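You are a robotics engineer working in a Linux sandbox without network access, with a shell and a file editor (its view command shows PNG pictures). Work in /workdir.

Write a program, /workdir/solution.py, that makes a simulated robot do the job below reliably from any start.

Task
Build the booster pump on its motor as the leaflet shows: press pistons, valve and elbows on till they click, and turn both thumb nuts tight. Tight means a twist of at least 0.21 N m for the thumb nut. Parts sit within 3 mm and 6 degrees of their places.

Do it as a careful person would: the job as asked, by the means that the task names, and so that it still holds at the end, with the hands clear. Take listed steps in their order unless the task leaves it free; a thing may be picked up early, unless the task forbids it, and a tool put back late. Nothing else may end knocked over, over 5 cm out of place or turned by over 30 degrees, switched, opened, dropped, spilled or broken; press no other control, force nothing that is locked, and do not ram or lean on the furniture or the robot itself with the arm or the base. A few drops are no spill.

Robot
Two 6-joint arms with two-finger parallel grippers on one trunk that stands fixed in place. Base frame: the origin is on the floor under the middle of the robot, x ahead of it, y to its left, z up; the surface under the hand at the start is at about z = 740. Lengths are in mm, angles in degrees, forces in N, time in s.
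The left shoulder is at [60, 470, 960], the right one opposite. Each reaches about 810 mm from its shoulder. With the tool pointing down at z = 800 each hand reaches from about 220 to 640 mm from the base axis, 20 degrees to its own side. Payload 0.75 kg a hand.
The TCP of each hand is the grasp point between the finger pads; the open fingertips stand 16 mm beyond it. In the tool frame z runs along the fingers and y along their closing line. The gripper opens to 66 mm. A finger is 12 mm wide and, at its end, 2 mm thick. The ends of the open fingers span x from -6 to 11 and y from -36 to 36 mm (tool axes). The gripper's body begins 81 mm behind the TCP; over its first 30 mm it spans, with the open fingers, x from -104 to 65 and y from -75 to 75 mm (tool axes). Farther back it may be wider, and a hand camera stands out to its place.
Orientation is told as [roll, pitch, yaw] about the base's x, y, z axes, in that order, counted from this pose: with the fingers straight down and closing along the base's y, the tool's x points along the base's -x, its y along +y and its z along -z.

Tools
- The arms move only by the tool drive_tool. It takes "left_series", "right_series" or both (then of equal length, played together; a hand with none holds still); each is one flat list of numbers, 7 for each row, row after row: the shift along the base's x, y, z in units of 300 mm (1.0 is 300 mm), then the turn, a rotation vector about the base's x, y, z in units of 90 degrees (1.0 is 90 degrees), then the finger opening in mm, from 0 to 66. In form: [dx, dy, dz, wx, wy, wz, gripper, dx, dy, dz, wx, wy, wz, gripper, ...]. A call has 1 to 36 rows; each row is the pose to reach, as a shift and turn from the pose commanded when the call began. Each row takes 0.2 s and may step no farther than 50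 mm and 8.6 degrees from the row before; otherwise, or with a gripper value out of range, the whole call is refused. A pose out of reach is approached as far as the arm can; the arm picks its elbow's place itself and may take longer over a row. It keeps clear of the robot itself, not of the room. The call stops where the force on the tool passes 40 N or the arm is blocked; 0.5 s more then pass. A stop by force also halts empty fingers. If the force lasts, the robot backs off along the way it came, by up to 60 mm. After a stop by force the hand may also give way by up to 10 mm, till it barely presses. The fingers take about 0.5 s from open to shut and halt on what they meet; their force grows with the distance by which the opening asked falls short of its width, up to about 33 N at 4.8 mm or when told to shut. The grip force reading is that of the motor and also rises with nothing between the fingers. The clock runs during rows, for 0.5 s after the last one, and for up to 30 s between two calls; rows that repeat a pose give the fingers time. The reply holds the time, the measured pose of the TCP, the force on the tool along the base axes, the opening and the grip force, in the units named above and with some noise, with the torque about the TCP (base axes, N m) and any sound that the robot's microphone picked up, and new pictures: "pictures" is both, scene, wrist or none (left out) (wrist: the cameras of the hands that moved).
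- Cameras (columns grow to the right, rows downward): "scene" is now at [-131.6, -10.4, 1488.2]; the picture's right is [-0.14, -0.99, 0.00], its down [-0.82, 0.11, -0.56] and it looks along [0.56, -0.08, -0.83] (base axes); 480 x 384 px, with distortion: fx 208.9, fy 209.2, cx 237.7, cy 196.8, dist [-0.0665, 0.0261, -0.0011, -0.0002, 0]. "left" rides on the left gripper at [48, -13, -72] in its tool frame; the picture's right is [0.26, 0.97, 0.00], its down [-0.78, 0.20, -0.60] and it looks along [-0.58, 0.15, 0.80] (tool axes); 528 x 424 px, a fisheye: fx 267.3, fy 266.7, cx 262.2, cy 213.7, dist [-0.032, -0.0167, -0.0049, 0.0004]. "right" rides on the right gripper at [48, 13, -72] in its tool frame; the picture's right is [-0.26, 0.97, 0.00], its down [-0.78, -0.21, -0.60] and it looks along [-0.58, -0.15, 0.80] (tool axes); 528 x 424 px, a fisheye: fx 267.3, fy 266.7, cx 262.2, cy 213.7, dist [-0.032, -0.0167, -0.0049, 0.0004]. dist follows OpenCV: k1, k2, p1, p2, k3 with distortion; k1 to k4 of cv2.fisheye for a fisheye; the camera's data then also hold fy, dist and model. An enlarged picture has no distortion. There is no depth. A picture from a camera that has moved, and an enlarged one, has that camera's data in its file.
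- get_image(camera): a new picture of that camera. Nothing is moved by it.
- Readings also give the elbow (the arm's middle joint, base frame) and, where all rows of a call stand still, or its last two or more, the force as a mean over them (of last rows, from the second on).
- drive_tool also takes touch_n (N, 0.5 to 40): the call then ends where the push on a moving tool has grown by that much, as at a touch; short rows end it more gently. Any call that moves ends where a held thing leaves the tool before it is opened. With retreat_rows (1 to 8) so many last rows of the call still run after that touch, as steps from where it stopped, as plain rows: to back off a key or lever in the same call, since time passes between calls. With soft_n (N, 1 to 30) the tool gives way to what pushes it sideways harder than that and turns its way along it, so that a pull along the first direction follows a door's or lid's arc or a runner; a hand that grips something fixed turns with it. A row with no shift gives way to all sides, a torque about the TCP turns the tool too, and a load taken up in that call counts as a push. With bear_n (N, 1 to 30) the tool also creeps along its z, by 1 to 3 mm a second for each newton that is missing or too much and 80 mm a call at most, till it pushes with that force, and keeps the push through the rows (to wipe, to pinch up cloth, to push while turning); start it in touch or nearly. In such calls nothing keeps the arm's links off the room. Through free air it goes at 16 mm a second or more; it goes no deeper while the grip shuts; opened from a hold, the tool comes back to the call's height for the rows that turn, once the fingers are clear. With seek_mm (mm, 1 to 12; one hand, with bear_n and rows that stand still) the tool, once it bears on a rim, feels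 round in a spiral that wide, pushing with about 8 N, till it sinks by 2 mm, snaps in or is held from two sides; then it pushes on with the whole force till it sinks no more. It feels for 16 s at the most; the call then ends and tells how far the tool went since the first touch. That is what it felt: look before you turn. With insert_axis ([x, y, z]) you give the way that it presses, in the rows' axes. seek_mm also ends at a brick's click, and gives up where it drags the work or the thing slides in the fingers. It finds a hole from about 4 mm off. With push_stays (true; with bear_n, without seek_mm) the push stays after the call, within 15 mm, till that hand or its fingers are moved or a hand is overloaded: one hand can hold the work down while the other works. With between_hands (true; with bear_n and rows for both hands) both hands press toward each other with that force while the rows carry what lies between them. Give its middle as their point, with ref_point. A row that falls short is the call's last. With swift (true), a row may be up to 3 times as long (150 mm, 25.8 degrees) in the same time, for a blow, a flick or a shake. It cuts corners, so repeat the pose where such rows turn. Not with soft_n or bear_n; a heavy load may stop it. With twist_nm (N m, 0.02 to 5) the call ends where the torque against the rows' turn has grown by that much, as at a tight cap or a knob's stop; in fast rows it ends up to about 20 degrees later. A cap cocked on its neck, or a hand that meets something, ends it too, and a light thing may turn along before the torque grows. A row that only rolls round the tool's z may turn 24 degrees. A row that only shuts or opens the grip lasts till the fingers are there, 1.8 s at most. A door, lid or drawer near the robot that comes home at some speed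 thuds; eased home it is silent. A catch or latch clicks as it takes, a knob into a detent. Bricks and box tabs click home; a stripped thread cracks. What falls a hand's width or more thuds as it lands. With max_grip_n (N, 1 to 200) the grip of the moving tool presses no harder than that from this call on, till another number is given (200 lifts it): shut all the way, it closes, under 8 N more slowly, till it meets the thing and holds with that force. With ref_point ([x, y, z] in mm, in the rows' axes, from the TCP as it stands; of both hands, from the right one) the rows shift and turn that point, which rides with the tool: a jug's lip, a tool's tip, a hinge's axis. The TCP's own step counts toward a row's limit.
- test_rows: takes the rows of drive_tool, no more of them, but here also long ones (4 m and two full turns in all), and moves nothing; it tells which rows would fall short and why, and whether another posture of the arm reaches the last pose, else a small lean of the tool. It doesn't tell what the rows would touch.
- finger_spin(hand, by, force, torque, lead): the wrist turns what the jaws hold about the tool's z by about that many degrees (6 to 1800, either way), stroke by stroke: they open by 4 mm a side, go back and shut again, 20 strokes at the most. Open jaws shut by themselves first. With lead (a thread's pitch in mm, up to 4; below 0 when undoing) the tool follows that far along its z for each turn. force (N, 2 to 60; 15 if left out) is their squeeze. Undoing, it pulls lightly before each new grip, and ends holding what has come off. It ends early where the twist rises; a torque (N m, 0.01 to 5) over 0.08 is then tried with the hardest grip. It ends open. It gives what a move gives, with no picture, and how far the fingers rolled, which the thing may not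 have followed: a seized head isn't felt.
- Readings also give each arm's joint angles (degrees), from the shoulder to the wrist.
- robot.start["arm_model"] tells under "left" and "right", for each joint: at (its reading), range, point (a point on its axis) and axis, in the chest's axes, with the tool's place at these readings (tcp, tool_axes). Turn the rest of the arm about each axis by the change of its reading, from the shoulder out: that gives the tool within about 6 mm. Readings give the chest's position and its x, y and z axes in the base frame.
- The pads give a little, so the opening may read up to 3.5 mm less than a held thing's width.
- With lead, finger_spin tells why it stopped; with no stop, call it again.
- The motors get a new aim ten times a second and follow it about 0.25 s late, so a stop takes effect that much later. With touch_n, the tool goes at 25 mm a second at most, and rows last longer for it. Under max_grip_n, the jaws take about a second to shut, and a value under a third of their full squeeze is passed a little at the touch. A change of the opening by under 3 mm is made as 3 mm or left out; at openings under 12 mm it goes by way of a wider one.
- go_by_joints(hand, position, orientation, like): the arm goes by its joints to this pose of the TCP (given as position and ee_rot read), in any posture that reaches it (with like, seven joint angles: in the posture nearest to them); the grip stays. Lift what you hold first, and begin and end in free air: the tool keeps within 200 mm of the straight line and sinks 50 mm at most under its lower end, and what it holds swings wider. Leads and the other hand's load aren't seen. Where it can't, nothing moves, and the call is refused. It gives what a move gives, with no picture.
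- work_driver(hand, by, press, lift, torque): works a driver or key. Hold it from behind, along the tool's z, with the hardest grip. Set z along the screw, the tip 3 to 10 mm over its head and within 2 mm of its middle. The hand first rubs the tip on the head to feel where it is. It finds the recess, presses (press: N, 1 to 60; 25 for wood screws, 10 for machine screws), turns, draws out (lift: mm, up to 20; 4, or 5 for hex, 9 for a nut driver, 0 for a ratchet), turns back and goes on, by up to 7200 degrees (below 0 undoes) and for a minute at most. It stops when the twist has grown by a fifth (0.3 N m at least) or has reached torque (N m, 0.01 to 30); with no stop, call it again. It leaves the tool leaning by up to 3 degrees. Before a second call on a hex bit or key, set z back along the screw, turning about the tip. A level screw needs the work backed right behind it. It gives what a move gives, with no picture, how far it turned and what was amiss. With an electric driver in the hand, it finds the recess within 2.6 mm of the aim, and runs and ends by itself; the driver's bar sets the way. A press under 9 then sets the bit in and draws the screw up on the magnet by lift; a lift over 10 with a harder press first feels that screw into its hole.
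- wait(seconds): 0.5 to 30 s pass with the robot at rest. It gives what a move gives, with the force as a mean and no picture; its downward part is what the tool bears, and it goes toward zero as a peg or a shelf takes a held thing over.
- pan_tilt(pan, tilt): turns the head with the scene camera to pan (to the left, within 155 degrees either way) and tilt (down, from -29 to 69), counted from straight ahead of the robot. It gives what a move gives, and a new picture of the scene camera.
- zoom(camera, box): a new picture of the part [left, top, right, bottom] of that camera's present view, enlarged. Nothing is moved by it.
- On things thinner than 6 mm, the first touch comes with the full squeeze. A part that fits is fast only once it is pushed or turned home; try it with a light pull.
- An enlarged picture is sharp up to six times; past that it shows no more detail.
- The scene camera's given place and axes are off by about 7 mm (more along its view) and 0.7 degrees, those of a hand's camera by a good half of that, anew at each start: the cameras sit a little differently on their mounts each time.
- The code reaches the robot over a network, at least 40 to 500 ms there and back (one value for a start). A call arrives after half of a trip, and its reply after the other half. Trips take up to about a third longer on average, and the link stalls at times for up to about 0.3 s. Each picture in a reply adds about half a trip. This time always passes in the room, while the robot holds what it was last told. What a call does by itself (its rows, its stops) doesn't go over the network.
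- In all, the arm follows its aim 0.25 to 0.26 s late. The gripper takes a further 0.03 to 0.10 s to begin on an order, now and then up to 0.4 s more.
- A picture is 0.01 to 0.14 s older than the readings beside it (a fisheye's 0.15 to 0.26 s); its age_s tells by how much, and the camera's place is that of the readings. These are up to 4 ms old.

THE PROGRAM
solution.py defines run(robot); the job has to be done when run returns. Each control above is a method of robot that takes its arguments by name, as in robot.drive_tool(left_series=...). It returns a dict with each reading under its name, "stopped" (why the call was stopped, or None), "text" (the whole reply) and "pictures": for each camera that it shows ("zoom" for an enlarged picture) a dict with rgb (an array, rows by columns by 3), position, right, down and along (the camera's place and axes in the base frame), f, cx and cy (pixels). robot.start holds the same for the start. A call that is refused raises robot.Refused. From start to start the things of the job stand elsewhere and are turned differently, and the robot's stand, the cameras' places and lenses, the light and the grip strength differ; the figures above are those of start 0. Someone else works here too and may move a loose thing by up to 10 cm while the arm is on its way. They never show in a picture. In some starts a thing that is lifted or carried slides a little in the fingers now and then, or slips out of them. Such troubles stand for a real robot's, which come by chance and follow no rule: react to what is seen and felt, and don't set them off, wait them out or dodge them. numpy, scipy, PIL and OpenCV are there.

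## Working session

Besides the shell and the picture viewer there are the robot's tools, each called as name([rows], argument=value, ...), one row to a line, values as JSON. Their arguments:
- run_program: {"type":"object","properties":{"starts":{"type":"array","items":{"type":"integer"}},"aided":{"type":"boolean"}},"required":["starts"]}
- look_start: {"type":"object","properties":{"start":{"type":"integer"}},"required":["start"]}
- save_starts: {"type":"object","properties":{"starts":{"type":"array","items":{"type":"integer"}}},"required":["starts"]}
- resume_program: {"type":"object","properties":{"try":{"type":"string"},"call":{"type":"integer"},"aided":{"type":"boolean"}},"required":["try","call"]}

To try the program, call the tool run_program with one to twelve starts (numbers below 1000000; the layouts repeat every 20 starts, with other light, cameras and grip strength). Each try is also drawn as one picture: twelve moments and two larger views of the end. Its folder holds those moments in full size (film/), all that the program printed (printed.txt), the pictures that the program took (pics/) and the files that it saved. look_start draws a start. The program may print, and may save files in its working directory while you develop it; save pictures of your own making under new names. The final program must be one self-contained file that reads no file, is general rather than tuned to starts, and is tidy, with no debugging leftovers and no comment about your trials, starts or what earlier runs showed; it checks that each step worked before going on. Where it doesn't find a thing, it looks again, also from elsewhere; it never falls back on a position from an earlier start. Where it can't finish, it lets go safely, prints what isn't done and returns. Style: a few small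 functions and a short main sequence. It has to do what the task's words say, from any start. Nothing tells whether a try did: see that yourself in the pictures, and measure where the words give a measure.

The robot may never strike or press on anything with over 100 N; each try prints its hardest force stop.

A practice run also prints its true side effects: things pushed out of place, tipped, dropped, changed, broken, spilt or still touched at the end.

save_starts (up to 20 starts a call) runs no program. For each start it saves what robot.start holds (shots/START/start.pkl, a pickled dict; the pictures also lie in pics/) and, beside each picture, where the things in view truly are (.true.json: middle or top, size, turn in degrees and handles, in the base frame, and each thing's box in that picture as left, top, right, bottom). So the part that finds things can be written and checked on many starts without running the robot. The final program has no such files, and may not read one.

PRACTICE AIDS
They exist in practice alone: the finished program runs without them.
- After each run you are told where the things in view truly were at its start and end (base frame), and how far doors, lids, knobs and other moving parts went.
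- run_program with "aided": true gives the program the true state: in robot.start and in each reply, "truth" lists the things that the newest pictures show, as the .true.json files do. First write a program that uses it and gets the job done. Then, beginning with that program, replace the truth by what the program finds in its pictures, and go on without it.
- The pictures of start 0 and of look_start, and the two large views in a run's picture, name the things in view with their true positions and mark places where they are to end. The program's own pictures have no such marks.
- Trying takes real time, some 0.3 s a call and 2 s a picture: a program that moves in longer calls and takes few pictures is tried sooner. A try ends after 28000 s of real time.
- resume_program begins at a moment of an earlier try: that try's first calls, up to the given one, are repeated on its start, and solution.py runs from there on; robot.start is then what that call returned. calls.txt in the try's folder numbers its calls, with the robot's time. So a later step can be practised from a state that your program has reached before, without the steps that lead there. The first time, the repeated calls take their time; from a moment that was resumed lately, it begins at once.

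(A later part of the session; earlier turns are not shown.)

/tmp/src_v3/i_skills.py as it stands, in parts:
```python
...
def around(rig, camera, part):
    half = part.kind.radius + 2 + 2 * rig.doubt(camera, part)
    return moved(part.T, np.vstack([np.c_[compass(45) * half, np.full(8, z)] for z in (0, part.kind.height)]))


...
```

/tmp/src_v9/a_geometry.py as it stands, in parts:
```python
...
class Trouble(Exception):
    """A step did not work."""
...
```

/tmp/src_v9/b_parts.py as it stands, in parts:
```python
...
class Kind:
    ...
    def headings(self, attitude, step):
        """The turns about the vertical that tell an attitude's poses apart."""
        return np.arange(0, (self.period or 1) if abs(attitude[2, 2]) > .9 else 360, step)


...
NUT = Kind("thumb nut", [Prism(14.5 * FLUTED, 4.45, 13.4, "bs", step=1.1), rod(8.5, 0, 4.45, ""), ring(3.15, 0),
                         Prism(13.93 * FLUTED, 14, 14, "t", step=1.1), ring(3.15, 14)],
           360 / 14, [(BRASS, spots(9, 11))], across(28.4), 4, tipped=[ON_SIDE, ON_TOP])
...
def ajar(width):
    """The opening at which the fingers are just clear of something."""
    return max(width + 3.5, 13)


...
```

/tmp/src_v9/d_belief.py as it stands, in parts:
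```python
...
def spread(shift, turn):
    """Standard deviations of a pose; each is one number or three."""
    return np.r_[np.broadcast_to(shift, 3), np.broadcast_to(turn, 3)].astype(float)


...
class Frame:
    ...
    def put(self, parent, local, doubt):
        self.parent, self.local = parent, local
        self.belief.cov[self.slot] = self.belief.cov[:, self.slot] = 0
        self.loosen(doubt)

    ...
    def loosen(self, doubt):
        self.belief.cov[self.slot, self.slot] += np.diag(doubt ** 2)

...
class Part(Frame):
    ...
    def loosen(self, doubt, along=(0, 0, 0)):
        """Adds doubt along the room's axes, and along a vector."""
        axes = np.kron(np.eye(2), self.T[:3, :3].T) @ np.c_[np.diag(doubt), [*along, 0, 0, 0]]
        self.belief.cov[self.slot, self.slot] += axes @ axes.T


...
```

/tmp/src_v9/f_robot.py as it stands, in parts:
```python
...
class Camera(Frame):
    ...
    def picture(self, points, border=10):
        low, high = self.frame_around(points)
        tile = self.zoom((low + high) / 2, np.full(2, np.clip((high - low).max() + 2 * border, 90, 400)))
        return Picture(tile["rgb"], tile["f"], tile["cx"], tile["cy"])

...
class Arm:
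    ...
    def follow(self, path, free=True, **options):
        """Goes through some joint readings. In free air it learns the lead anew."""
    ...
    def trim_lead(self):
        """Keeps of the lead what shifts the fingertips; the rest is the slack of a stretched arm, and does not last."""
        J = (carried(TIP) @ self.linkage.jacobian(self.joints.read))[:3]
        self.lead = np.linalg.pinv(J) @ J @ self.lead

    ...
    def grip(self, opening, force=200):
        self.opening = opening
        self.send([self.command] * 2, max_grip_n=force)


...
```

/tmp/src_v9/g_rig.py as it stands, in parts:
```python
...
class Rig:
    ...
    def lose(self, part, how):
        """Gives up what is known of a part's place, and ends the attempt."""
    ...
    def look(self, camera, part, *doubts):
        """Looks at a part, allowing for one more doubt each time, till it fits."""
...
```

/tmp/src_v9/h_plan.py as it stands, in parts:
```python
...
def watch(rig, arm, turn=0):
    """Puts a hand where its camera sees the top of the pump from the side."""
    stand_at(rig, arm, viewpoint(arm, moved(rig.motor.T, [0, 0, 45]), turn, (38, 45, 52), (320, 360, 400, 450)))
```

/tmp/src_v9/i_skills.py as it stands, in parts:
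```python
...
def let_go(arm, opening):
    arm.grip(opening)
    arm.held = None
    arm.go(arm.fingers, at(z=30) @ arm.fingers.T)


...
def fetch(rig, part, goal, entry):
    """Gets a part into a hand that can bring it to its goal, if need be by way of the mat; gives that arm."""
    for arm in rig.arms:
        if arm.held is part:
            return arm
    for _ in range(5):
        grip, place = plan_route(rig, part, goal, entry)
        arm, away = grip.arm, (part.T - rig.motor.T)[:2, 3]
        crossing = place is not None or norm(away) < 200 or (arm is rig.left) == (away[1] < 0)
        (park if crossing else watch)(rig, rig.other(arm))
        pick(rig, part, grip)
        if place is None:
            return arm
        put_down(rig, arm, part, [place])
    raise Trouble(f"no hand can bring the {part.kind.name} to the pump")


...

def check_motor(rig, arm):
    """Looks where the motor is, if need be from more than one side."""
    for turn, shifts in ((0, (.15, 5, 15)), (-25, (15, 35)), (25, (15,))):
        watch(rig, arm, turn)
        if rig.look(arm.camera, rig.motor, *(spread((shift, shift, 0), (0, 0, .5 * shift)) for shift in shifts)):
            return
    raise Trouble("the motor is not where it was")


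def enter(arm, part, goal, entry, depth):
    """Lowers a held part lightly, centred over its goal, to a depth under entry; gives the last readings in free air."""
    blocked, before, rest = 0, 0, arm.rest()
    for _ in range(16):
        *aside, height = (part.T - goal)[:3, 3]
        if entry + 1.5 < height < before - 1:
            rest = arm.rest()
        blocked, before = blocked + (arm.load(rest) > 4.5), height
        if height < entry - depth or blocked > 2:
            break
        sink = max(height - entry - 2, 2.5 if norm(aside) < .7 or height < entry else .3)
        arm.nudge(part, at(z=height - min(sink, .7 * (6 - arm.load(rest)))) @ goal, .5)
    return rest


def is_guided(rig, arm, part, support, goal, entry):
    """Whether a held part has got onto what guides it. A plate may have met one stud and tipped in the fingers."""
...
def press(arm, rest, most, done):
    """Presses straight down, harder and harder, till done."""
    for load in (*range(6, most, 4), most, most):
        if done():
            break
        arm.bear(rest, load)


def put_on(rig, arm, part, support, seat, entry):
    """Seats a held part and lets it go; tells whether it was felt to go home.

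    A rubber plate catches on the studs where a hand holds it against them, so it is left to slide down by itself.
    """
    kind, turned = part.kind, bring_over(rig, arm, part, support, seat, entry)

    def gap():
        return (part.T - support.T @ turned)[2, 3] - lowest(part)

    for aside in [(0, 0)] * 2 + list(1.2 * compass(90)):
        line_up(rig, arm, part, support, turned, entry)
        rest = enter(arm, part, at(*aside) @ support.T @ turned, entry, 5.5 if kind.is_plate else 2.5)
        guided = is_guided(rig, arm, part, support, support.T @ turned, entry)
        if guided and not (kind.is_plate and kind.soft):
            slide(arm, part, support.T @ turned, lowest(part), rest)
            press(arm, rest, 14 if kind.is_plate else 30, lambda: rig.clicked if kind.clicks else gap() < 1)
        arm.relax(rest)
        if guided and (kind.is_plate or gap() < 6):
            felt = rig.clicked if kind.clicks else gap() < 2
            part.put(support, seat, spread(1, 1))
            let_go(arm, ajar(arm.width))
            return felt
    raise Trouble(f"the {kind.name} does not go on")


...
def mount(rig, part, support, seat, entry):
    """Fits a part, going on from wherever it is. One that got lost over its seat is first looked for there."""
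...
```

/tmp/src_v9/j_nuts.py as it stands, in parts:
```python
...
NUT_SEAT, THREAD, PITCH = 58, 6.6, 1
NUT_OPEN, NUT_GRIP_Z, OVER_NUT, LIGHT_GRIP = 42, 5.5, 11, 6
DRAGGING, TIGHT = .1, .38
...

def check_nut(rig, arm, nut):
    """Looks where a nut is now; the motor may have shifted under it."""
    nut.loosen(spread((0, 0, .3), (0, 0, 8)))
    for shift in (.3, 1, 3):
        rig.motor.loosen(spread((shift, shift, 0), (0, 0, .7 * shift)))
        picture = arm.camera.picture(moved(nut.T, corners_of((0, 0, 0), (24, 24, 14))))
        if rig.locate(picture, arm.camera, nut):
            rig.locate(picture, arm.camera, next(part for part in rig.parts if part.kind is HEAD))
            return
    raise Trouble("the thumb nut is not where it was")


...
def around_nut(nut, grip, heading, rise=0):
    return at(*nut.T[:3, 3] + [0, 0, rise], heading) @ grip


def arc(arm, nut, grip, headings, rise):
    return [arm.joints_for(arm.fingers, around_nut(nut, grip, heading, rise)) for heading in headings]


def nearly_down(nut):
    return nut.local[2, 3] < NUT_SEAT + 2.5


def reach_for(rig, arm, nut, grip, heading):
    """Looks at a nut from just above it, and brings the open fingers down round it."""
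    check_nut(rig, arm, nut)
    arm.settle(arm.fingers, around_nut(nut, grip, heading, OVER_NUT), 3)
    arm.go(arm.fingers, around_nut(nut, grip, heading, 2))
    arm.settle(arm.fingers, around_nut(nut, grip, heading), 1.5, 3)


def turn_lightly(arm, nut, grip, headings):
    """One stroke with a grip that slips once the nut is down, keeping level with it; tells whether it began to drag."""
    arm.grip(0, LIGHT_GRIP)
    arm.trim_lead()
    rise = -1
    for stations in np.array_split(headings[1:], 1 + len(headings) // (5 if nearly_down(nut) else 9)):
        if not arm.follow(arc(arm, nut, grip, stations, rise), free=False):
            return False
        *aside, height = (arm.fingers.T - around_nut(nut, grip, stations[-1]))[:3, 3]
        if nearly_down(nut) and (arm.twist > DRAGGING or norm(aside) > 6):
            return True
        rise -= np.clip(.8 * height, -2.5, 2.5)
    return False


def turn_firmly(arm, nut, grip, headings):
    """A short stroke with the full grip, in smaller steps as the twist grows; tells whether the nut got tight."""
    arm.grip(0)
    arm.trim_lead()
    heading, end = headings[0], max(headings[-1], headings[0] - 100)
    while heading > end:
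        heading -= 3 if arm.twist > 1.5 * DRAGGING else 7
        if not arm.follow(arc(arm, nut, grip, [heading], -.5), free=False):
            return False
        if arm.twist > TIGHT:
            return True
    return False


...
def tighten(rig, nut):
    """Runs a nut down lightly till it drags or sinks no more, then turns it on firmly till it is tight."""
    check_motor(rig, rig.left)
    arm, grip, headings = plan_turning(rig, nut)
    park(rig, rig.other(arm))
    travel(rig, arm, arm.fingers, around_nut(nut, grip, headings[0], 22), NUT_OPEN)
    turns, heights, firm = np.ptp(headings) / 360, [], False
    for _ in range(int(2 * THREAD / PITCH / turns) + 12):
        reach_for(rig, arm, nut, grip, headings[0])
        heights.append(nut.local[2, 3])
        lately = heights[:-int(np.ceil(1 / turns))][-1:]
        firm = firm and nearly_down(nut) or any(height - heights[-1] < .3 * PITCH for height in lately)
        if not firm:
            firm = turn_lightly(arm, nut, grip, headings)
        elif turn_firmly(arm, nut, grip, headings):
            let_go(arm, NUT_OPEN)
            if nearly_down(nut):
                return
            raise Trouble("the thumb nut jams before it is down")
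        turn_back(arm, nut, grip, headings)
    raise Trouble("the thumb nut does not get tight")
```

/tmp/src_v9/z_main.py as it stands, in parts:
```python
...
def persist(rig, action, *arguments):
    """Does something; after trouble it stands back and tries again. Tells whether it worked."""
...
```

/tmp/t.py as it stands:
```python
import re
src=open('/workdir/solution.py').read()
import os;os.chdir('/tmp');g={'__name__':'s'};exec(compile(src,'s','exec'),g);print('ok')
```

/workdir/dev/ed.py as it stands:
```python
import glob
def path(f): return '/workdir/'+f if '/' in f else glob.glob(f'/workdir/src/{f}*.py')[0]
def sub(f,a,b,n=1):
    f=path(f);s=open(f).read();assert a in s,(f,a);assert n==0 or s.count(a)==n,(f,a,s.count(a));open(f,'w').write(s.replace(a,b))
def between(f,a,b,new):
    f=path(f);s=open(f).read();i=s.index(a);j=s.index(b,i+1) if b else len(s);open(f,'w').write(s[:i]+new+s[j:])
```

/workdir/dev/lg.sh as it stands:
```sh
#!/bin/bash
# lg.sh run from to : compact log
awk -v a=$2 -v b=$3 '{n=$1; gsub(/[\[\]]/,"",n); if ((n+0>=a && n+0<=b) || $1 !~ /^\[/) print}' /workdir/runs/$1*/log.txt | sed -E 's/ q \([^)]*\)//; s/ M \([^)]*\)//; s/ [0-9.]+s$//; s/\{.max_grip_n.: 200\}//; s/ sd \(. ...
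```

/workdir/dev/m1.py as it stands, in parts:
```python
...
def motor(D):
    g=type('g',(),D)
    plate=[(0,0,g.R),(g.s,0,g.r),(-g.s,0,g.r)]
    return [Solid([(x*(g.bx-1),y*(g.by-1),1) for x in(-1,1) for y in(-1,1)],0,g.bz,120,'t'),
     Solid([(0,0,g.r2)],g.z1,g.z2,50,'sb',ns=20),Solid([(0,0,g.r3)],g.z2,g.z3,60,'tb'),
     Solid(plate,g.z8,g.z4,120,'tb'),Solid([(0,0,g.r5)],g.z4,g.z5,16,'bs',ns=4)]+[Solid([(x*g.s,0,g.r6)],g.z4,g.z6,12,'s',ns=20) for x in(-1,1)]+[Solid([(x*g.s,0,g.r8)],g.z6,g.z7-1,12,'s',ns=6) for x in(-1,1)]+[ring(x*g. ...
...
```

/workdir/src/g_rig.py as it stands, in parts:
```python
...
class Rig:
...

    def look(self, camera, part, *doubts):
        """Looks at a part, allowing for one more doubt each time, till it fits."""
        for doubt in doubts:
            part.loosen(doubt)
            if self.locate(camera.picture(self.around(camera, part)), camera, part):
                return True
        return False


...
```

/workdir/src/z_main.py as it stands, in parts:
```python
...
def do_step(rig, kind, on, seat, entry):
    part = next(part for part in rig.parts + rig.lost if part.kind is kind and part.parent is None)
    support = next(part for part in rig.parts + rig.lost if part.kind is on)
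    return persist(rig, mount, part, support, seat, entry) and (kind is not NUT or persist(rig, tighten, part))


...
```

```bash
cd /workdir
cat > /tmp/e.py <<'E'
from ed import *
sub('g','''    def look(self, camera, part, *doubts):''','''    def look(self, camera, part, *doubts, enough=.5):''')
sub('g','''camera.picture(self.around(camera, part)), camera, part):
                return True''','''camera.picture(self.around(camera, part)), camera, part, enough):
                return True''')
between('i','def check_motor','def enter','''def slid(shift):
    """The doubt about a thing that may have slid on the table."""
    return spread((shift, shift, 0), (0, 0, min(shift, 2 + .4 * shift)))


def check_motor(rig, arm):
    """Looks where the motor is, if need be from more than one side. Only a good fit shows that it has stayed put."""
    for turn, shift, enough in ((0, .15, .68), (0, 5, .57), (0, 15, .5), (-25, 15, .5), (-25, 35, .5), (25, 15, .5)):
        watch(rig, arm, turn)
        if rig.look(arm.camera, rig.motor, slid(shift), enough=enough):
            return
    raise Trouble("the motor is not where it was")


''')
sub('i','''    A rubber plate catches on the studs where a hand holds it against them, so it is left to slide down by itself.
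''','''    A small part may be a tight fit from the first millimetre on. A rubber plate catches on the studs where a hand holds it
    against them, so it is left to slide down by itself.
''')
sub('i','''        guided = is_guided(''','''        press(arm, rest, 30, lambda: kind.is_plate or gap() < entry - 3)
        guided = is_guided(''')
sub('i','''            let_go(arm, ajar(arm.width))
            return felt
''','''            let_go(arm, ajar(arm.width))
            return felt
        rig.motor.loosen(slid(1))
''')
sub('j','''def check_nut(''','''def is_threaded(nut):
    return isinstance(nut.parent, Part) and nut.local[2, 3] < NUT_SEAT + THREAD - .8


def nearly_down(nut):
    return nut.local[2, 3] < NUT_SEAT + 2.5


def check_nut(''')
sub('j','''def nearly_down(nut):
    return nut.local[2, 3] < NUT_SEAT + 2.5


def reach_for''','''def reach_for''')
sub('j','''rig.motor.loosen(spread((shift, shift, 0), (0, 0, .7 * shift)))''','''rig.motor.loosen(slid(shift))''')
sub('j','''    raise Trouble("the thumb nut is not where it was")''','''    if not is_threaded(nut):
        rig.lose(nut, "has come off its stud")
    raise Trouble("the thumb nut is not where it was")''')
between('j','def turn_lightly','def turn_firmly','''def turn_lightly(arm, nut, grip, headings):
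    """One stroke with a grip that slips once the nut is down, keeping level with it; tells whether it began to drag.

    Till the thread has taken, the hand leans on the nut a little, lest it lift it off.
    """
    arm.grip(0, LIGHT_GRIP)
    arm.trim_lead()
    rise, level, stride = (-1, (0, 0), 5 if nearly_down(nut) else 9) if is_threaded(nut) else (-4.5, (-6, -1), 4)
    for stations in np.array_split(headings[1:], 1 + (len(headings) - 1) // stride):
        if not arm.follow(arc(arm, nut, grip, stations, rise), free=False):
            return False
        *aside, height = (arm.fingers.T - around_nut(nut, grip, stations[-1]))[:3, 3]
        if nearly_down(nut) and (arm.twist > DRAGGING or norm(aside) > 6):
            return True
        rise -= np.clip(.8 * (height - np.clip(height, *level)), -2.5, 3.5)
    return False


''')
sub('j','''            let_go(arm, NUT_OPEN)
''','''            let_go(arm, NUT_OPEN)
            rig.motor.loosen(slid(4))
''')
open('/workdir/src/j_nuts.py','a').write('''

def screw_on(rig, nut, *place):
    if not is_threaded(nut):
        mount(rig, nut, *place)
    tighten(rig, nut)
''')
sub('z','''    return persist(rig, mount, part, support, seat, entry) and (kind is not NUT or persist(rig, tighten, part))''','''    return persist(rig, screw_on if kind is NUT else mount, part, support, seat, entry)''')
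sub('z','''    for _ in range(5):
        if attempt''','''    for _ in range(6):
        if attempt''')
E
dev/py /tmp/e.py; tail -12 src/j_nuts.py; cat dev/build.py; diff /tmp/src_v9/i_skills.py src/i_skills.py
```

```text
            rig.motor.loosen(slid(4))
            if nearly_down(nut):
                return
            raise Trouble("the thumb nut jams before it is down")
        turn_back(arm, nut, grip, headings)
    raise Trouble("the thumb nut does not get tight")


def screw_on(rig, nut, *place):
    if not is_threaded(nut):
        mount(rig, nut, *place)
    tighten(rig, nut)
"""python3 dev/build.py final | dev [cfg python] [extra file]"""
import glob,sys
s=''.join(open(f).read().rstrip('\n')+'\n\n\n' for f in sorted(glob.glob('/workdir/src/*.py'))).rstrip('\n')+'\n'
if sys.argv[1]=='dev':
    s+=open('/workdir/dev/hooks.py').read().replace('#CFG','CFG.update(%s)'%(sys.argv[2] if len(sys.argv)>2 else ''))
    for f in sys.argv[3:]: s+=open(f).read()
compile(s,'solution.py','exec');open('/workdir/solution.py','w').write(s)
129a130,134
> def slid(shift):
>     """The doubt about a thing that may have slid on the table."""
>     return spread((shift, shift, 0), (0, 0, min(shift, 2 + .4 * shift)))
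> 
> 
131,132c136,137
<     """Looks where the motor is, if need be from more than one side."""
<     for turn, shifts in ((0, (.15, 5, 15)), (-25, (15, 35)), (25, (15,))):
---
>     """Looks where the motor is, if need be from more than one side. Only a good fit shows that it has stayed put."""
>     for turn, shift, enough in ((0, .15, .68), (0, 5, .57), (0, 15, .5), (-25, 15, .5), (-25, 35, .5), (25, 15, .5)):
134c139
<         if rig.look(arm.camera, rig.motor, *(spread((shift, shift, 0), (0, 0, .5 * shift)) for shift in shifts)):
---
>         if rig.look(arm.camera, rig.motor, slid(shift), enough=enough):
199c204,205
<     A rubber plate catches on the studs where a hand holds it against them, so it is left to slide down by itself.
---
>     A small part may be a tight fit from the first millimetre on. A rubber plate catches on the studs where a hand holds it
>     against them, so it is left to slide down by itself.
208a215
>         press(arm, rest, 30, lambda: kind.is_plate or gap() < entry - 3)
218a226
>         rig.motor.loosen(slid(1))
```

```bash
cd /workdir; cat > /tmp/e.py <<'E'
from ed import *
sub('i','''lambda: kind.is_plate or gap() < entry - 3)''','''lambda: kind.is_plate or abs(gap() - entry) > 2.5)''')
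E
dev/py /tmp/e.py; python3 dev/build.py dev; python3 /tmp/t.py; cat dev/fake.py | head -40
```

```text
ok
from lib import *
class FakeRobot:
    def __init__(s,n): s.start=pickle.load(open(f'/workdir/shots/{n}/start.pkl','rb'))
NAMES={k.name:k for k in KINDS};NAMES['pump motor']=MOTOR;NAMES['pump elbow']=ELBOW
def all_things(n):
    T={}
    for c in ('scene','left','right'):
        for t in json.load(open(f'/workdir/shots/{n}/pics/000_{c}.true.json'))['things']: T[(t['name'],tuple(t['centre']))]=t
    return list(T.values())
def true_pose(t):
    k=NAMES[t['name']];T=at(*t['centre'][:2],TABLE_Z+k.stands,t['yaw'])
    return T@at(-9.8) if k is ELBOW else T
REF=None
def fake_rig(n):
    rig=Rig(FakeRobot(n));things=all_things(n)
    things.sort(key=lambda t:KINDS.index(NAMES[t['name']]))
    def add(k,T):
        p=next(p for p in rig.lost if p.kind is k);p.put(None,T,spread(0,0));rig.lost.remove(p);rig.parts.append(p);return p
    for t in things:
        if any(p.kind is NAMES[t['name']] for p in rig.lost): e=add(NAMES[t['name']],true_pose(t))
    if rig.lost: add(ELBOW,e.T@at(58,30))
    assert not rig.lost
    return rig
```

```bash
cd /workdir; cp -r src /tmp/src_v10
```

```text
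(no output)
```

run_program(starts=[157,159,152,156,145,150,144,147])

```text
start 157: the program ran to its end; ended at 1727 s after 1281 calls; force stops 0; side effects: none; picture: runs/044_start157/film.png
truly, at the start (base frame, mm): pump motor middle [532.0, -151.0, 832.0], turned 92.0 degrees; cam bearing middle [458.0, -363.0, 750.0], turned 3.0 degrees; wobble plate middle [598.0, -394.0, 752.0], turned 3.0 degrees; drive housing middle [411.0, 210.0, 754.0], turned 12.0 degrees; diaphragm middle [434.0, 108.0, 756.0], turned 12.0 degrees; valve plate middle [534.0, 237.0, 754.0], turned 12.0 degrees; head gasket middle [557.0, 136.0, 753.0], turned 12.0 degrees; pump head middle [564.0, -321.0, 762.0], turned 3.0 degrees; piston middle [406.0, -314.0, 749.0], turned -87.0 degrees; piston middle [409.0, -366.0, 749.0], turned -87.0 degrees; piston middle [411.0, -418.0, 749.0], turned -87.0 degrees; piston middle [414.0, -470.0, 749.0], turned -87.0 degrees; outlet valve middle [456.0, -311.0, 750.0], turned -87.0 degrees; thumb nut middle [461.0, -415.0, 751.0], turned 93.0 degrees; pump elbow middle [524.0, -403.0, 761.0], turned -87.0 degrees; thumb nut middle [464.0, -467.0, 751.0], turned 93.0 degrees
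truly, at the end (base frame, mm): pump motor middle [531.0, -151.0, 832.0], turned 92.0 degrees; cam bearing middle [531.0, -151.0, 858.0], turned 80.0 degrees; drive housing middle [532.0, -151.0, 862.0], turned -88.0 degrees; diaphragm middle [531.0, -151.0, 876.0], turned -88.0 degrees; valve plate middle [531.0, -151.0, 885.0], turned -88.0 degrees; head gasket middle [531.0, -151.0, 892.0], turned 93.0 degrees; pump head middle [531.0, -151.0, 911.0], turned 93.0 degrees; piston middle [542.0, -140.0, 880.0], turned -25.0 degrees; piston middle [520.0, -141.0, 880.0], turned -71.0 degrees; piston middle [542.0, -162.0, 880.0], turned -7.0 degrees; outlet valve middle [531.0, -151.0, 896.0], turned -70.0 degrees; thumb nut middle [533.0, -193.0, 918.0], turned 121.0 degrees; pump elbow middle [548.0, -141.0, 934.0], turned 93.0 degrees; thumb nut middle [530.0, -109.0, 918.0], turned 78.0 degrees; pump elbow middle [514.0, -143.0, 934.0], turned 92.0 degrees; pump fittings tray middle [507.0, -388.0, 748.0], turned -87.0 degrees
Trouble: the thumb nut is not where it was.

start 159: the program ran to its end; ended at 1677 s after 1228 calls; force stops 0; side effects: none; picture: runs/044_start159/film.png
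truly, at the start (base frame, mm): pump motor middle [526.0, -144.0, 832.0], turned -76.0 degrees; cam bearing middle [461.0, -352.0, 750.0], turned 3.0 degrees; wobble plate middle [601.0, -382.0, 752.0], turned 3.0 degrees; drive housing middle [403.0, 222.0, 754.0], turned 3.0 degrees; diaphragm middle [409.0, 119.0, 756.0], turned 3.0 degrees; valve plate middle [529.0, 229.0, 754.0], turned 3.0 degrees; head gasket middle [535.0, 125.0, 753.0], turned 3.0 degrees; pump head middle [567.0, -310.0, 762.0], turned 3.0 degrees; piston middle [408.0, -303.0, 749.0], turned -87.0 degrees; piston middle [411.0, -354.0, 749.0], turned -87.0 degrees; piston middle [414.0, -406.0, 749.0], turned -87.0 degrees; piston middle [417.0, -458.0, 749.0], turned -87.0 degrees; outlet valve middle [458.0, -300.0, 750.0], turned -87.0 degrees; thumb nut middle [464.0, -404.0, 751.0], turned 93.0 degrees; pump elbow middle [526.0, -391.0, 761.0], turned -87.0 degrees; thumb nut middle [467.0, -456.0, 751.0], turned 93.0 degrees
truly, at the end (base frame, mm): pump motor middle [526.0, -144.0, 832.0], turned -77.0 degrees; cam bearing middle [526.0, -143.0, 858.0], turned 91.0 degrees; drive housing middle [527.0, -143.0, 862.0], turned -77.0 degrees; diaphragm middle [525.0, -144.0, 876.0], turned -77.0 degrees; valve plate middle [526.0, -144.0, 885.0], turned -77.0 degrees; head gasket middle [526.0, -144.0, 892.0], turned 103.0 degrees; pump head middle [526.0, -143.0, 911.0], turned 104.0 degrees; piston middle [534.0, -131.0, 880.0], turned -14.0 degrees; piston middle [517.0, -157.0, 880.0], turned -120.0 degrees; piston middle [512.0, -136.0, 880.0], turned 16.0 degrees; piston middle [539.0, -152.0, 880.0], turned -29.0 degrees; outlet valve middle [526.0, -144.0, 896.0],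 turned -74.0 degrees; thumb nut middle [516.0, -103.0, 918.0], turned 136.0 degrees; pump elbow middle [545.0, -148.0, 934.0], turned -76.0 degrees; thumb nut middle [536.0, -184.0, 918.0], turned 105.0 degrees; pump elbow middle [512.0, -156.0, 934.0], turned -76.0 degrees

start 152: the program ran to its end; ended at 2096 s after 1500 calls; force stops 0; side effects: none; picture: runs/044_start152/film.png
truly, at the start (base frame, mm): pump motor middle [519.0, -68.0, 832.0], turned 20.0 degrees; cam bearing middle [467.0, -259.0, 750.0], turned -2.0 degrees; wobble plate middle [603.0, -303.0, 752.0], turned -2.0 degrees; drive housing middle [434.0, 341.0, 754.0], turned -2.0 degrees; diaphragm middle [430.0, 237.0, 756.0], turned -2.0 degrees; valve plate middle [560.0, 336.0, 754.0], turned -2.0 degrees; head gasket middle [556.0, 232.0, 753.0], turned -2.0 degrees; pump head middle [577.0, -228.0, 762.0], turned -2.0 degrees; piston middle [419.0, -205.0, 749.0], turned -92.0 degrees; piston middle [417.0, -257.0, 749.0], turned -92.0 degrees; piston middle [415.0, -309.0, 749.0], turned -92.0 degrees; piston middle [413.0, -361.0, 749.0], turned -92.0 degrees; outlet valve middle [469.0, -207.0, 750.0], turned -92.0 degrees; thumb nut middle [465.0, -311.0, 751.0], turned 88.0 degrees; pump elbow middle [528.0, -305.0, 761.0], turned -92.0 degrees; thumb nut middle [463.0, -363.0, 751.0], turned 88.0 degrees
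truly, at the end (base frame, mm): pump motor middle [517.0, -68.0, 832.0], turned 20.0 degrees; cam bearing middle [517.0, -67.0, 858.0], turned 32.0 degrees; drive housing middle [518.0, -68.0, 862.0], turned -160.0 degrees; diaphragm middle [517.0, -67.0, 876.0], turned -159.0 degrees; valve plate middle [518.0, -67.0, 885.0], turned -159.0 degrees; head gasket middle [517.0, -68.0, 892.0], turned 20.0 degrees; pump head middle [517.0, -68.0, 911.0], turned 20.0 degrees; piston middle [503.0, -61.0, 880.0], turned -72.0 degrees; piston middle [511.0, -81.0, 880.0], turned -72.0 degrees; piston middle [524.0, -53.0, 880.0], turned -41.0 degrees; piston middle [532.0, -74.0, 880.0], turned -13.0 degrees; outlet valve middle [518.0, -67.0, 896.0], turned -73.0 degrees; thumb nut middle [556.0, -53.0, 918.0], turned -161.0 degrees; pump elbow middle [531.0, -81.0, 934.0], turned 20.0 degrees; thumb nut middle [478.0, -82.0, 918.0], turned 72.0 degrees; pump elbow middle [519.0, -49.0, 934.0], turned 21.0 degrees
Trouble: the drive housing is not where it was.

start 156: the program ran to its end; ended at 1253 s after 821 calls; force stops 0; side effects: none; picture: runs/044_start156/film.png
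truly, at the start (base frame, mm): pump motor middle [510.0, -30.0, 832.0], turned 91.0 degrees; cam bearing middle [409.0, -318.0, 750.0], turned -2.0 degrees; wobble plate middle [545.0, -360.0, 752.0], turned -2.0 degrees; drive housing middle [375.0, 284.0, 754.0], turned 0.0 degrees; diaphragm middle [375.0, 180.0, 756.0], turned 0.0 degrees; valve plate middle [501.0, 283.0, 754.0], turned 0.0 degrees; head gasket middle [501.0, 179.0, 753.0], turned 0.0 degrees; pump head middle [518.0, -285.0, 762.0], turned -2.0 degrees; piston middle [360.0, -264.0, 749.0], turned -92.0 degrees; piston middle [359.0, -316.0, 749.0], turned -92.0 degrees; piston middle [357.0, -368.0, 749.0], turned -92.0 degrees; piston middle [356.0, -420.0, 749.0], turned -92.0 degrees; outlet valve middle [410.0, -266.0, 750.0], turned -92.0 degrees; thumb nut middle [407.0, -370.0, 751.0], turned 88.0 degrees; pump elbow middle [470.0, -363.0, 761.0], turned -92.0 degrees; thumb nut middle [406.0, -422.0, 751.0], turned 88.0 degrees
truly, at the end (base frame, mm): pump motor middle [512.0, -29.0, 832.0], turned 89.0 degrees; cam bearing middle [511.0, -28.0, 858.0], turned 6.0 degrees; drive housing middle [512.0, -29.0, 862.0], turned 90.0 degrees; diaphragm middle [512.0, -29.0, 876.0], turned -91.0 degrees; valve plate middle [512.0, -29.0, 885.0], turned 89.0 degrees; head gasket middle [508.0, -12.0, 918.0], turned -82.0 degrees; pump head middle [518.0, -285.0, 762.0], turned -2.0 degrees; piston middle [523.0, -18.0, 880.0], turned 58.0 degrees; piston middle [523.0, -40.0, 880.0], turned -137.0 degrees; piston middle [501.0, -40.0, 880.0], turned -2.0 degrees; piston middle [501.0, -18.0, 880.0], turned -138.0 degrees; outlet valve middle [512.0, -29.0, 896.0], turned -139.0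 degrees; thumb nut middle [407.0, -370.0, 751.0], turned 88.0 degrees; pump elbow middle [470.0, -363.0, 761.0], turned -92.0 degrees; thumb nut middle [406.0, -422.0, 751.0], turned 88.0 degrees; pump elbow middle [499.0, -421.0, 761.0], turned -92.0 degrees
Trouble: the head gasket slipped out of the fingers.
Trouble: the head gasket is not to be seen.
Trouble: the head gasket is not to be seen.
Trouble: the head gasket is not to be seen.
Trouble: the head gasket is not to be seen.
Trouble: the head gasket is not to be seen.
FAILED at step 10 head gasket

start 145: the program ran to its end; ended at 1914 s after 1381 calls; force stops 0; side effects: none; picture: runs/044_start145/film.png
truly, at the start (base frame, mm): pump motor middle [525.0, -2.0, 832.0], turned 80.0 degrees; cam bearing middle [469.0, -264.0, 750.0], turned -3.0 degrees; wobble plate middle [605.0, -309.0, 752.0], turned -3.0 degrees; drive housing middle [441.0, 342.0, 754.0], turned -1.0 degrees; diaphragm middle [439.0, 238.0, 756.0], turned -1.0 degrees; valve plate middle [567.0, 340.0, 754.0], turned -1.0 degrees; head gasket middle [565.0, 236.0, 753.0], turned -1.0 degrees; pump head middle [578.0, -234.0, 762.0], turned -3.0 degrees; piston middle [421.0, -209.0, 749.0], turned -93.0 degrees; piston middle [419.0, -261.0, 749.0], turned -93.0 degrees; piston middle [416.0, -313.0, 749.0], turned -93.0 degrees; piston middle [413.0, -365.0, 749.0], turned -93.0 degrees; outlet valve middle [471.0, -212.0, 750.0], turned -93.0 degrees; thumb nut middle [466.0, -316.0, 751.0], turned 87.0 degrees; pump elbow middle [529.0, -310.0, 761.0], turned -93.0 degrees; thumb nut middle [463.0, -368.0, 751.0], turned 87.0 degrees
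truly, at the end (base frame, mm): pump motor middle [524.0, -2.0, 832.0], turned 79.0 degrees; cam bearing middle [525.0, -2.0, 858.0], turned 107.0 degrees; drive housing middle [524.0, -2.0, 862.0], turned 80.0 degrees; diaphragm middle [524.0, -2.0, 876.0], turned -100.0 degrees; valve plate middle [524.0, -2.0, 885.0], turned -100.0 degrees; head gasket middle [525.0, -2.0, 892.0], turned -101.0 degrees; pump head middle [525.0, -2.0, 911.0], turned 79.0 degrees; piston middle [515.0, 11.0, 880.0], turned 26.0 degrees; piston middle [533.0, -15.0, 880.0], turned 34.0 degrees; piston middle [537.0, 7.0, 880.0], turned 50.0 degrees; outlet valve middle [524.0, -2.0, 896.0], turned 32.0 degrees; thumb nut middle [532.0, 39.0, 918.0], turned -147.0 degrees; pump elbow middle [543.0, 4.0, 934.0], turned 78.0 degrees; thumb nut middle [517.0, -43.0, 918.0], turned 3.0 degrees; pump elbow middle [510.0, 10.0, 934.0], turned 79.0 degrees; pump plate tray middle [504.0, 288.0, 748.0], turned -92.0 degrees

start 150: the program ran to its end; ended at 2066 s after 1283 calls; force stops 0; side effects: none; picture: runs/044_start150/film.png
truly, at the start (base frame, mm): pump motor middle [440.0, -27.0, 832.0], turned -160.0 degrees; cam bearing middle [360.0, -313.0, 750.0], turned 4.0 degrees; wobble plate middle [500.0, -342.0, 752.0], turned 4.0 degrees; drive housing middle [337.0, 293.0, 754.0], turned -6.0 degrees; diaphragm middle [325.0, 190.0, 756.0], turned -6.0 degrees; valve plate middle [462.0, 279.0, 754.0], turned -6.0 degrees; head gasket middle [450.0, 176.0, 753.0], turned -6.0 degrees; pump head middle [466.0, -270.0, 762.0], turned 4.0 degrees; piston middle [307.0, -264.0, 749.0], turned -86.0 degrees; piston middle [310.0, -316.0, 749.0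], turned -86.0 degrees; piston middle [314.0, -368.0, 749.0], turned -86.0 degrees; piston middle [317.0, -420.0, 749.0], turned -86.0 degrees; outlet valve middle [357.0, -261.0, 750.0], turned -86.0 degrees; thumb nut middle [364.0, -364.0, 751.0], turned 94.0 degrees; pump elbow middle [426.0, -351.0, 761.0], turned -86.0 degrees; thumb nut middle [367.0, -416.0, 751.0], turned 94.0 degrees
truly, at the end (base frame, mm): pump motor middle [439.0, -27.0, 832.0], turned -159.0 degrees; cam bearing middle [439.0, -26.0, 858.0], turned 55.0 degrees; wobble plate middle [439.0, -27.0, 864.0], turned 21.0 degrees; drive housing middle [439.0, -27.0, 862.0], turned -159.0 degrees; diaphragm middle [439.0, -26.0, 876.0], turned 21.0 degrees; valve plate middle [439.0, -26.0, 885.0], turned -159.0 degrees; head gasket middle [439.0, -28.0, 892.0], turned 21.0 degrees; pump head middle [438.0, -27.0, 911.0], turned 21.0 degrees; piston middle [445.0, -12.0, 880.0], turned -36.0 degrees; piston middle [425.0, -20.0, 880.0], turned 25.0 degrees; piston middle [432.0, -41.0, 880.0], turned 24.0 degrees; piston middle [453.0, -33.0, 880.0], turned 25.0 degrees; outlet valve middle [439.0, -26.0, 896.0], turned -18.0 degrees; thumb nut middle [399.0, -42.0, 918.0], turned 45.0 degrees; pump elbow middle [436.0, -46.0, 934.0], turned -160.0 degrees; thumb nut middle [478.0, -12.0, 918.0], turned -172.0 degrees
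Trouble: the head gasket sits too far askew in the fingers.

start 144: the program ran to its end; ended at 1848 s after 1356 calls; force stops 0; side effects: none; picture: runs/044_start144/film.png
truly, at the start (base frame, mm): pump motor middle [478.0, -48.0, 832.0], turned 93.0 degrees; cam bearing middle [459.0, -257.0, 750.0], turned 0.0 degrees; wobble plate middle [597.0, -295.0, 752.0], turned 0.0 degrees; drive housing middle [429.0, 317.0, 754.0], turned 1.0 degrees; diaphragm middle [430.0, 213.0, 756.0], turned 1.0 degrees; valve plate middle [555.0, 319.0, 754.0], turned 1.0 degrees; head gasket middle [556.0, 215.0, 753.0], turned 1.0 degrees; pump head middle [567.0, -221.0, 762.0], turned 0.0 degrees; piston middle [409.0, -205.0, 749.0], turned -90.0 degrees; piston middle [409.0, -257.0, 749.0], turned -90.0 degrees; piston middle [409.0, -309.0, 749.0], turned -90.0 degrees; piston middle [409.0, -361.0, 749.0], turned -90.0 degrees; outlet valve middle [459.0, -205.0, 750.0], turned -90.0 degrees; thumb nut middle [459.0, -309.0, 751.0], turned 90.0 degrees; pump elbow middle [522.0, -300.0, 761.0], turned -90.0 degrees; thumb nut middle [459.0, -361.0, 751.0], turned 90.0 degrees
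truly, at the end (base frame, mm): pump motor middle [478.0, -48.0, 832.0], turned 93.0 degrees; cam bearing middle [478.0, -48.0, 858.0], turned 75.0 degrees; drive housing middle [478.0, -48.0, 862.0], turned 93.0 degrees; diaphragm middle [478.0, -48.0, 876.0], turned 93.0 degrees; valve plate middle [478.0, -47.0, 885.0], turned -87.0 degrees; head gasket middle [478.0, -47.0, 892.0], turned -87.0 degrees; pump head middle [477.0, -47.0, 911.0], turned 93.0 degrees; piston middle [467.0, -37.0, 880.0], turned -27.0 degrees; piston middle [490.0, -58.0, 880.0], turned -12.0 degrees; piston middle [488.0, -36.0, 880.0], turned 17.0 degrees; piston middle [468.0, -59.0, 880.0], turned -70.0 degrees; outlet valve middle [478.0, -47.0, 896.0], turned -88.0 degrees; thumb nut middle [476.0, -6.0, 918.0], turned 157.0 degrees; pump elbow middle [494.0, -38.0, 934.0], turned 93.0 degrees; thumb nut middle [480.0, -90.0, 918.0], turned 80.0 degrees; pump elbow middle [460.0, -39.0, 934.0], turned 93.0 degrees
Trouble: the drive housing is not where it was.
Trouble: the diaphragm sits too far askew in the fingers.

start 147: the program ran to its end; ended at 725 s after 612 calls; force stops 0; side effects: none; picture: runs/044_start147/film.png
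truly, at the start (base frame, mm): pump motor middle [475.0, 16.0, 832.0], turned -105.0 degrees; cam bearing middle [401.0, -263.0, 750.0], turned 1.0 degrees; wobble plate middle [540.0, -298.0, 752.0], turned 1.0 degrees; drive housing middle [362.0, 319.0, 754.0], turned 5.0 degrees; diaphragm middle [370.0, 215.0, 756.0], turned 5.0 degrees; valve plate middle [488.0, 329.0, 754.0], turned 5.0 degrees; head gasket middle [496.0, 225.0, 753.0], turned 5.0 degrees; pump head middle [509.0, -225.0, 762.0], turned 1.0 degrees; piston middle [350.0, -212.0, 749.0], turned -89.0 degrees; piston middle [351.0, -264.0, 749.0], turned -89.0 degrees; piston middle [352.0, -316.0, 749.0], turned -89.0 degrees; piston middle [353.0, -368.0, 749.0], turned -89.0 degrees; outlet valve middle [400.0, -211.0, 750.0], turned -89.0 degrees; thumb nut middle [402.0, -315.0, 751.0], turned 91.0 degrees; pump elbow middle [465.0, -305.0, 761.0], turned -89.0 degrees; thumb nut middle [403.0, -367.0, 751.0], turned 91.0 degrees
truly, at the end (base frame, mm): pump motor middle [475.0, 16.0, 832.0], turned -105.0 degrees; cam bearing middle [475.0, 17.0, 858.0], turned -23.0 degrees; wobble plate middle [475.0, 16.0, 864.0], turned 75.0 degrees; drive housing middle [474.0, 16.0, 862.0], turned 75.0 degrees; diaphragm middle [468.0, 18.0, 922.0], turned 75.0 degrees; valve plate middle [488.0, 329.0, 754.0], turned 5.0 degrees; head gasket middle [496.0, 225.0, 753.0], turned 5.0 degrees; pump head middle [509.0, -225.0, 762.0], turned 1.0 degrees; piston middle [350.0, -212.0, 749.0], turned -89.0 degrees; piston middle [351.0, -264.0, 749.0], turned -89.0 degrees; piston middle [352.0, -316.0, 749.0], turned -89.0 degrees; piston middle [353.0, -368.0, 749.0], turned -89.0 degrees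; outlet valve middle [400.0, -211.0, 750.0], turned -89.0 degrees; thumb nut middle [402.0, -315.0, 751.0], turned 91.0 degrees; pump elbow middle [465.0, -305.0, 761.0], turned -89.0 degrees; thumb nut middle [403.0, -367.0, 751.0], turned 91.0 degrees
Trouble: the diaphragm slipped out of the fingers.
Trouble: the diaphragm is not to be seen.
Trouble: the diaphragm is not to be seen.
Trouble: the diaphragm is not to be seen.
Trouble: the diaphragm is not to be seen.
Trouble: the diaphragm is not to be seen.
FAILED at step 3 diaphragm
```

```bash
cd /workdir; for r in 156 147; do echo == $r; grep -n -E "slipped|GUIDED|STOPPED" runs/044_start$r/log.txt | tail -5 | cut -c1-220; done
```

```text
== 156
633:[349] GUIDED True piston (-0.3 -0.6 -4.2 -0.1 -0.4 -0.0)
724:[404] GUIDED True valve plate (0.4 0.7 -5.7 -1.4 1.7 0.2)
802:[444] GUIDED True outlet valve (0.2 0.2 -2.9 -0.5 0.1 -0.0)
856:[470] STOPPED stopped in row 24 (left hand): the held thing left the tool; the commanded pose is now the measured one
858:[470] PRINT Trouble: the head gasket slipped out of the fingers.
== 147
328:[200] GUIDED False diaphragm (-0.3 -0.3 -0.8 0.6 -0.4 0.1)
361:[220] GUIDED False diaphragm (0.0 -0.8 -5.0 -4.7 -4.9 -2.1)
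397:[246] GUIDED False diaphragm (0.0 -0.0 -2.2 -1.0 1.0 -0.2)
420:[261] STOPPED stopped in row 1 (left hand): the held thing left the tool; the commanded pose is now the measured one
422:[261] PRINT Trouble: the diaphragm slipped out of the fingers.
```

View /workdir/runs/044_start156/film.png

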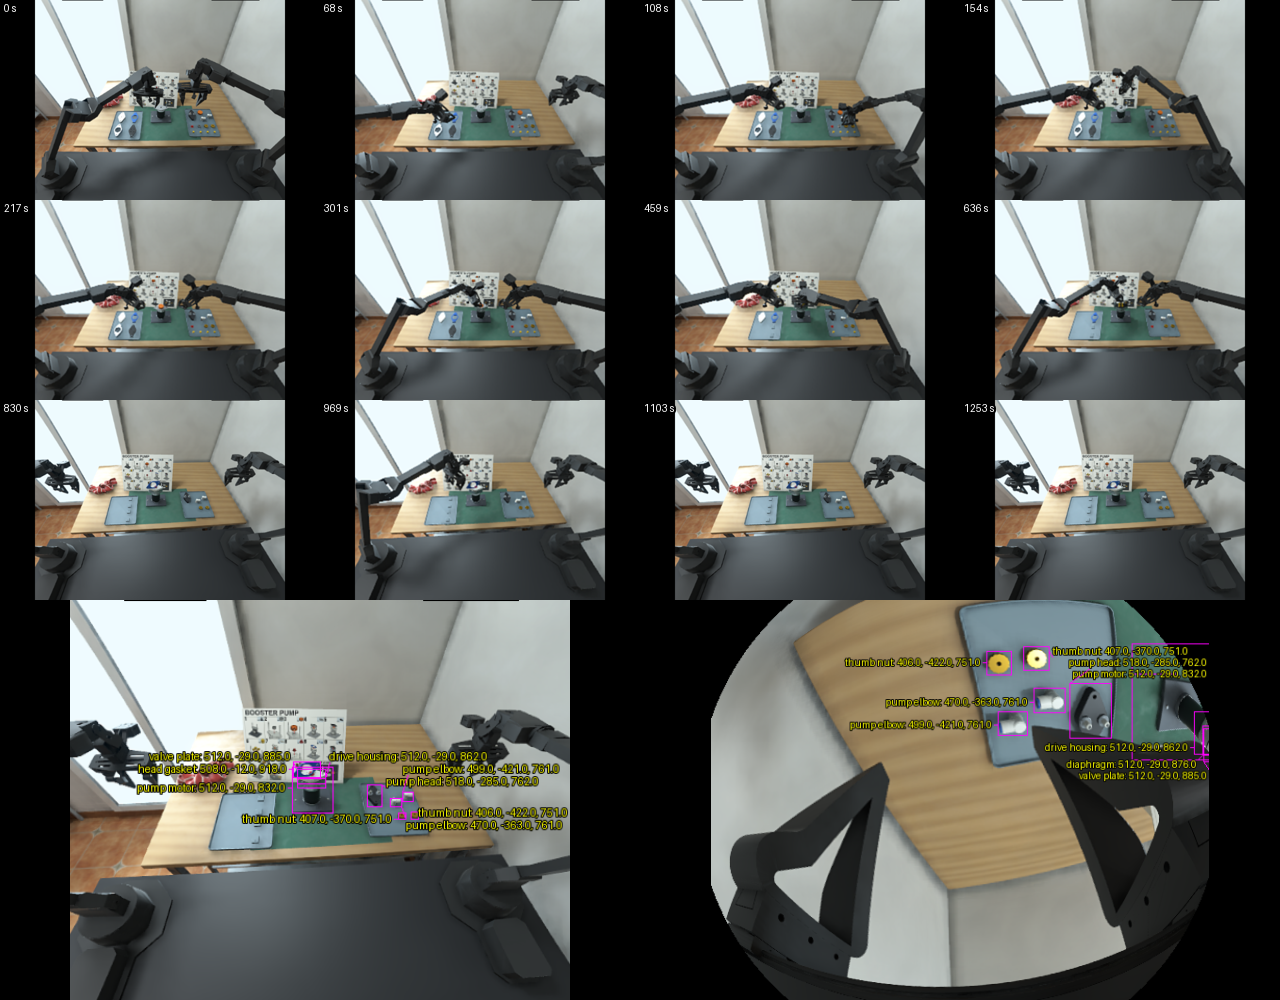

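```bash
cd /workdir; for r in runs/044_*; do echo $r $(stat -c %y $r/state_0.pkl | cut -c12-19) $(stat -c %y $r/log.txt | cut -c12-19) $(grep "==== checkpoint" $r/log.txt | tail -1); done; bash dev/lg.sh 044_start156 448 476 170 | grep -v "\]       "
```

```text
runs/044_start144 02:51:01 03:58:56 [1354] ==== checkpoint 16 real 4297s
runs/044_start145 02:50:44 04:09:02 [1378] ==== checkpoint 16 real 4916s
runs/044_start147 02:51:02 03:04:14 [169] ==== checkpoint 3 real 426s
runs/044_start150 02:50:49 04:01:22 [1281] ==== checkpoint 16 real 4456s
runs/044_start152 02:51:09 04:11:02 [1498] ==== checkpoint 16 real 5026s
runs/044_start156 02:50:56 03:17:09 [455] ==== checkpoint 10 real 1210s
runs/044_start157 02:50:49 03:52:08 [1278] ==== checkpoint 16 real 3902s
runs/044_start159 02:51:11 03:52:22 [1225] ==== checkpoint 16 real 3903s
[448] R t725 tips (519.7 -18.9 896.1) F (-4.2 -4.2 7.5) M 0.02 g 11.8 
[449] R t727 tips (519.6 -19.2 895.9) F (2.6 2.1 14.8) M 0.0 g 11.8 
[450] KEY heard snap
[450] R t728 tips (519.5 -19.4 895.0) F (-1.6 -1.4 15.5) M -0.01 g 11.8 
[451] R t729 tips (518.8 -19.5 894.9) F (-0.8 -1.3 0.6) M 0.01 g 11.8 
[451] -- let_go
[452] R t730 tips (518.6 -19.7 894.9) F (-2.6 -3.5 0.2) M 0.01 g 16.8 
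[453] R t732 Fingers to (518.6 -19.7 924.9) err (-1.1 -1.7 -9.4) rot (-1.0 0.8 -0.1) F (-1.0 -1.2 -1.0) M 0.02 g 16.8 
[453] felt True
[453] -- measure
[455]   fit p454 right outlet valve  ok  sh 0.86 me 0.86 n 125 d (-0.4 -0.1 -0.1 -0.2 0.1 1.3)
[455]   fit p454 right valve plate   ok  sh 0.65 me 0.64 n 113 d (0.4 0.3 -0.1 0.1 -0.1 -0.1)
[455]   fit p454 right motor         BAD sh 0.00 me 0.00 n 0 d (-0.0 0.0 0.0 -0.0 -0.0 -0.0)
[455]   fit p455 left  outlet valve  ok  sh 0.76 me 0.76 n 126 d (0.1 -0.1 -0.0 -0.1 -0.0 0.0)
[455]   fit p455 left  valve plate   ok  sh 0.91 me 0.90 n 255 d (-0.4 -0.1 0.3 0.1 -0.0 -0.1)
[455]   fit p455 left  motor         ok  sh 0.83 me 0.82 n 169 d (0.0 0.0 -0.2 -0.0 -0.0 0.1)
[455] SEAT outlet valve 1 (-0.1 0.0 0.2 -0.3 0.1 1.2)
[455] ==== checkpoint 10 real
[455] ==== step 10 head gasket t732
[455] plan left head gasket w6.2 lean 35 heading 14 world lean 35 
[456] R t736 Fingers to (517.4 -21.4 944.9) err (0.5 -0.0 -3.4) rot (-0.0 -0.1 0.0) F (-1.9 -3.2 -1.5) M 0.07 g 16.8 
[457] R t741 Fingers to (381.0 -132.2 1017.3) err (4.0 4.7 16.0) rot (0.7 -0.2 0.4) F (3.4 3.6 1.9) M -0.04 g 66.1 
[457] -- pick
[458] L t745 Fingers to (512.3 165.4 868.8) err (-2.6 -2.1 4.5) rot (-0.2 -2.3 -1.0) F (-1.5 3.1 0.8) M -0.01 g 17.6 
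[459] L t748 Fingers to (512.3 165.4 803.0) err (0.9 0.3 0.3) rot (0.1 -0.4 0.1) F (-1.6 2.0 0.7) M 0.05 g 17.6 
[460]   fit p460 left  head gasket   ok  sh 0.97 me 0.97 n 229 d (-0.4 -0.5 0.1 -0.0 -0.1 0.0)
[461] L t750 Fingers to (512.0 165.0 768.8) err (1.7 0.9 0.1) rot (-0.0 -0.4 0.3) F (-0.4 0.0 2.2) M 0.06 g 17.6 
[462]   fit p462 left  head gasket   ok  sh 0.98 me 0.97 n 202 d (0.2 -0.1 -0.1 0.0 -0.1 -0.1)
[462]   fit p462 left  Fingers       ok  sh 0.88 me 0.88 n 174 d (0.0 -0.1 0.0 -0.1 0.0 -0.0)
[463] L t752 Fingers to (512.1 165.0 762.8) err (-1.0 -0.2 0.2) rot (-0.1 0.5 -0.2) F (-1.7 2.2 1.3) M 0.02 g 17.6 
[464] L t753 Fingers to (512.1 165.0 750.3) err (0.7 0.7 2.1) rot (-0.1 -0.2 0.4) F (-1.3 1.1 1.8) M 0.08 g 17.6 
[465] L t754 Fingers to (512.1 165.0 749.3) err (0.2 0.9 1.3) rot (0.1 -0.1 0.2) F (-1.6 2.0 1.1) M 0.01 g 17.6 
[466] L t756 tips (512.5 164.8 750.4) F (-1.4 1.8 4.4) M 0.17 g 4.5 
[467] L t758 head gasket to (502.7 188.3 797.0) err (-3.5 1.2 -10.1) rot (0.7 1.4 -0.4) F (1.5 -1.5 -3.1) M -0.04 g 4.5 
[467] -- bring_over
[468]   fit p468 left  head gasket   ok  sh 0.93 me 0.92 n 114 d (1.2 -0.2 -0.4 2.2 -0.0 -1.8)
[469] L t760 head gasket to (501.1 189.1 832.3) err (0.4 -1.9 -0.9) rot (-0.3 -0.0 0.1) F (0.8 -0.9 -2.4) M -0.09 g 4.5 
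[470] STOPPED stopped in row 24 (left hand): the held thing left the tool; the commanded pose is now the measured one
[470] TEXT stopped in row 24 (left hand): the held thing left the tool; the commanded pose is now the measured one
[470] PRINT Trouble: the head gasket slipped out of the fingers.
[470] -- stand_back
[472] L t774 Fingers to (380.0 470.0 990.0) err (4.9 -2.6 19.6) rot (0.4 -1.4 -0.9) F (2.9 0.1 1.1) M -0.01 g 65.5 
[473] R t778 Fingers to (380.0 -470.0 990.0) err (1.0 -2.4 1.1) rot (-0.6 -0.0 -0.6) F (4.2 -0.3 1.6) M 0.03 g 66.1 
[474] L t783 Fingers to (384.6 102.4 1018.5) err (2.1 4.2 -6.1) rot (0.5 0.1 0.7) F (-2.0 1.9 0.0) M 0.06 g 65.5 
[475]   fit p475 left  motor         ok  sh 0.71 me 0.70 n 414 d (-0.4 0.4 0.1 0.0 -0.1 0.0)
[476] R t788 Fingers to (381.0 -132.3 1017.3) err (-3.3 -1.5 -4.3) rot (-0.2 0.5 0.3) F (-2.8 -2.1 -1.3) M 0.0 g 66.1 
[476] -- measure
```

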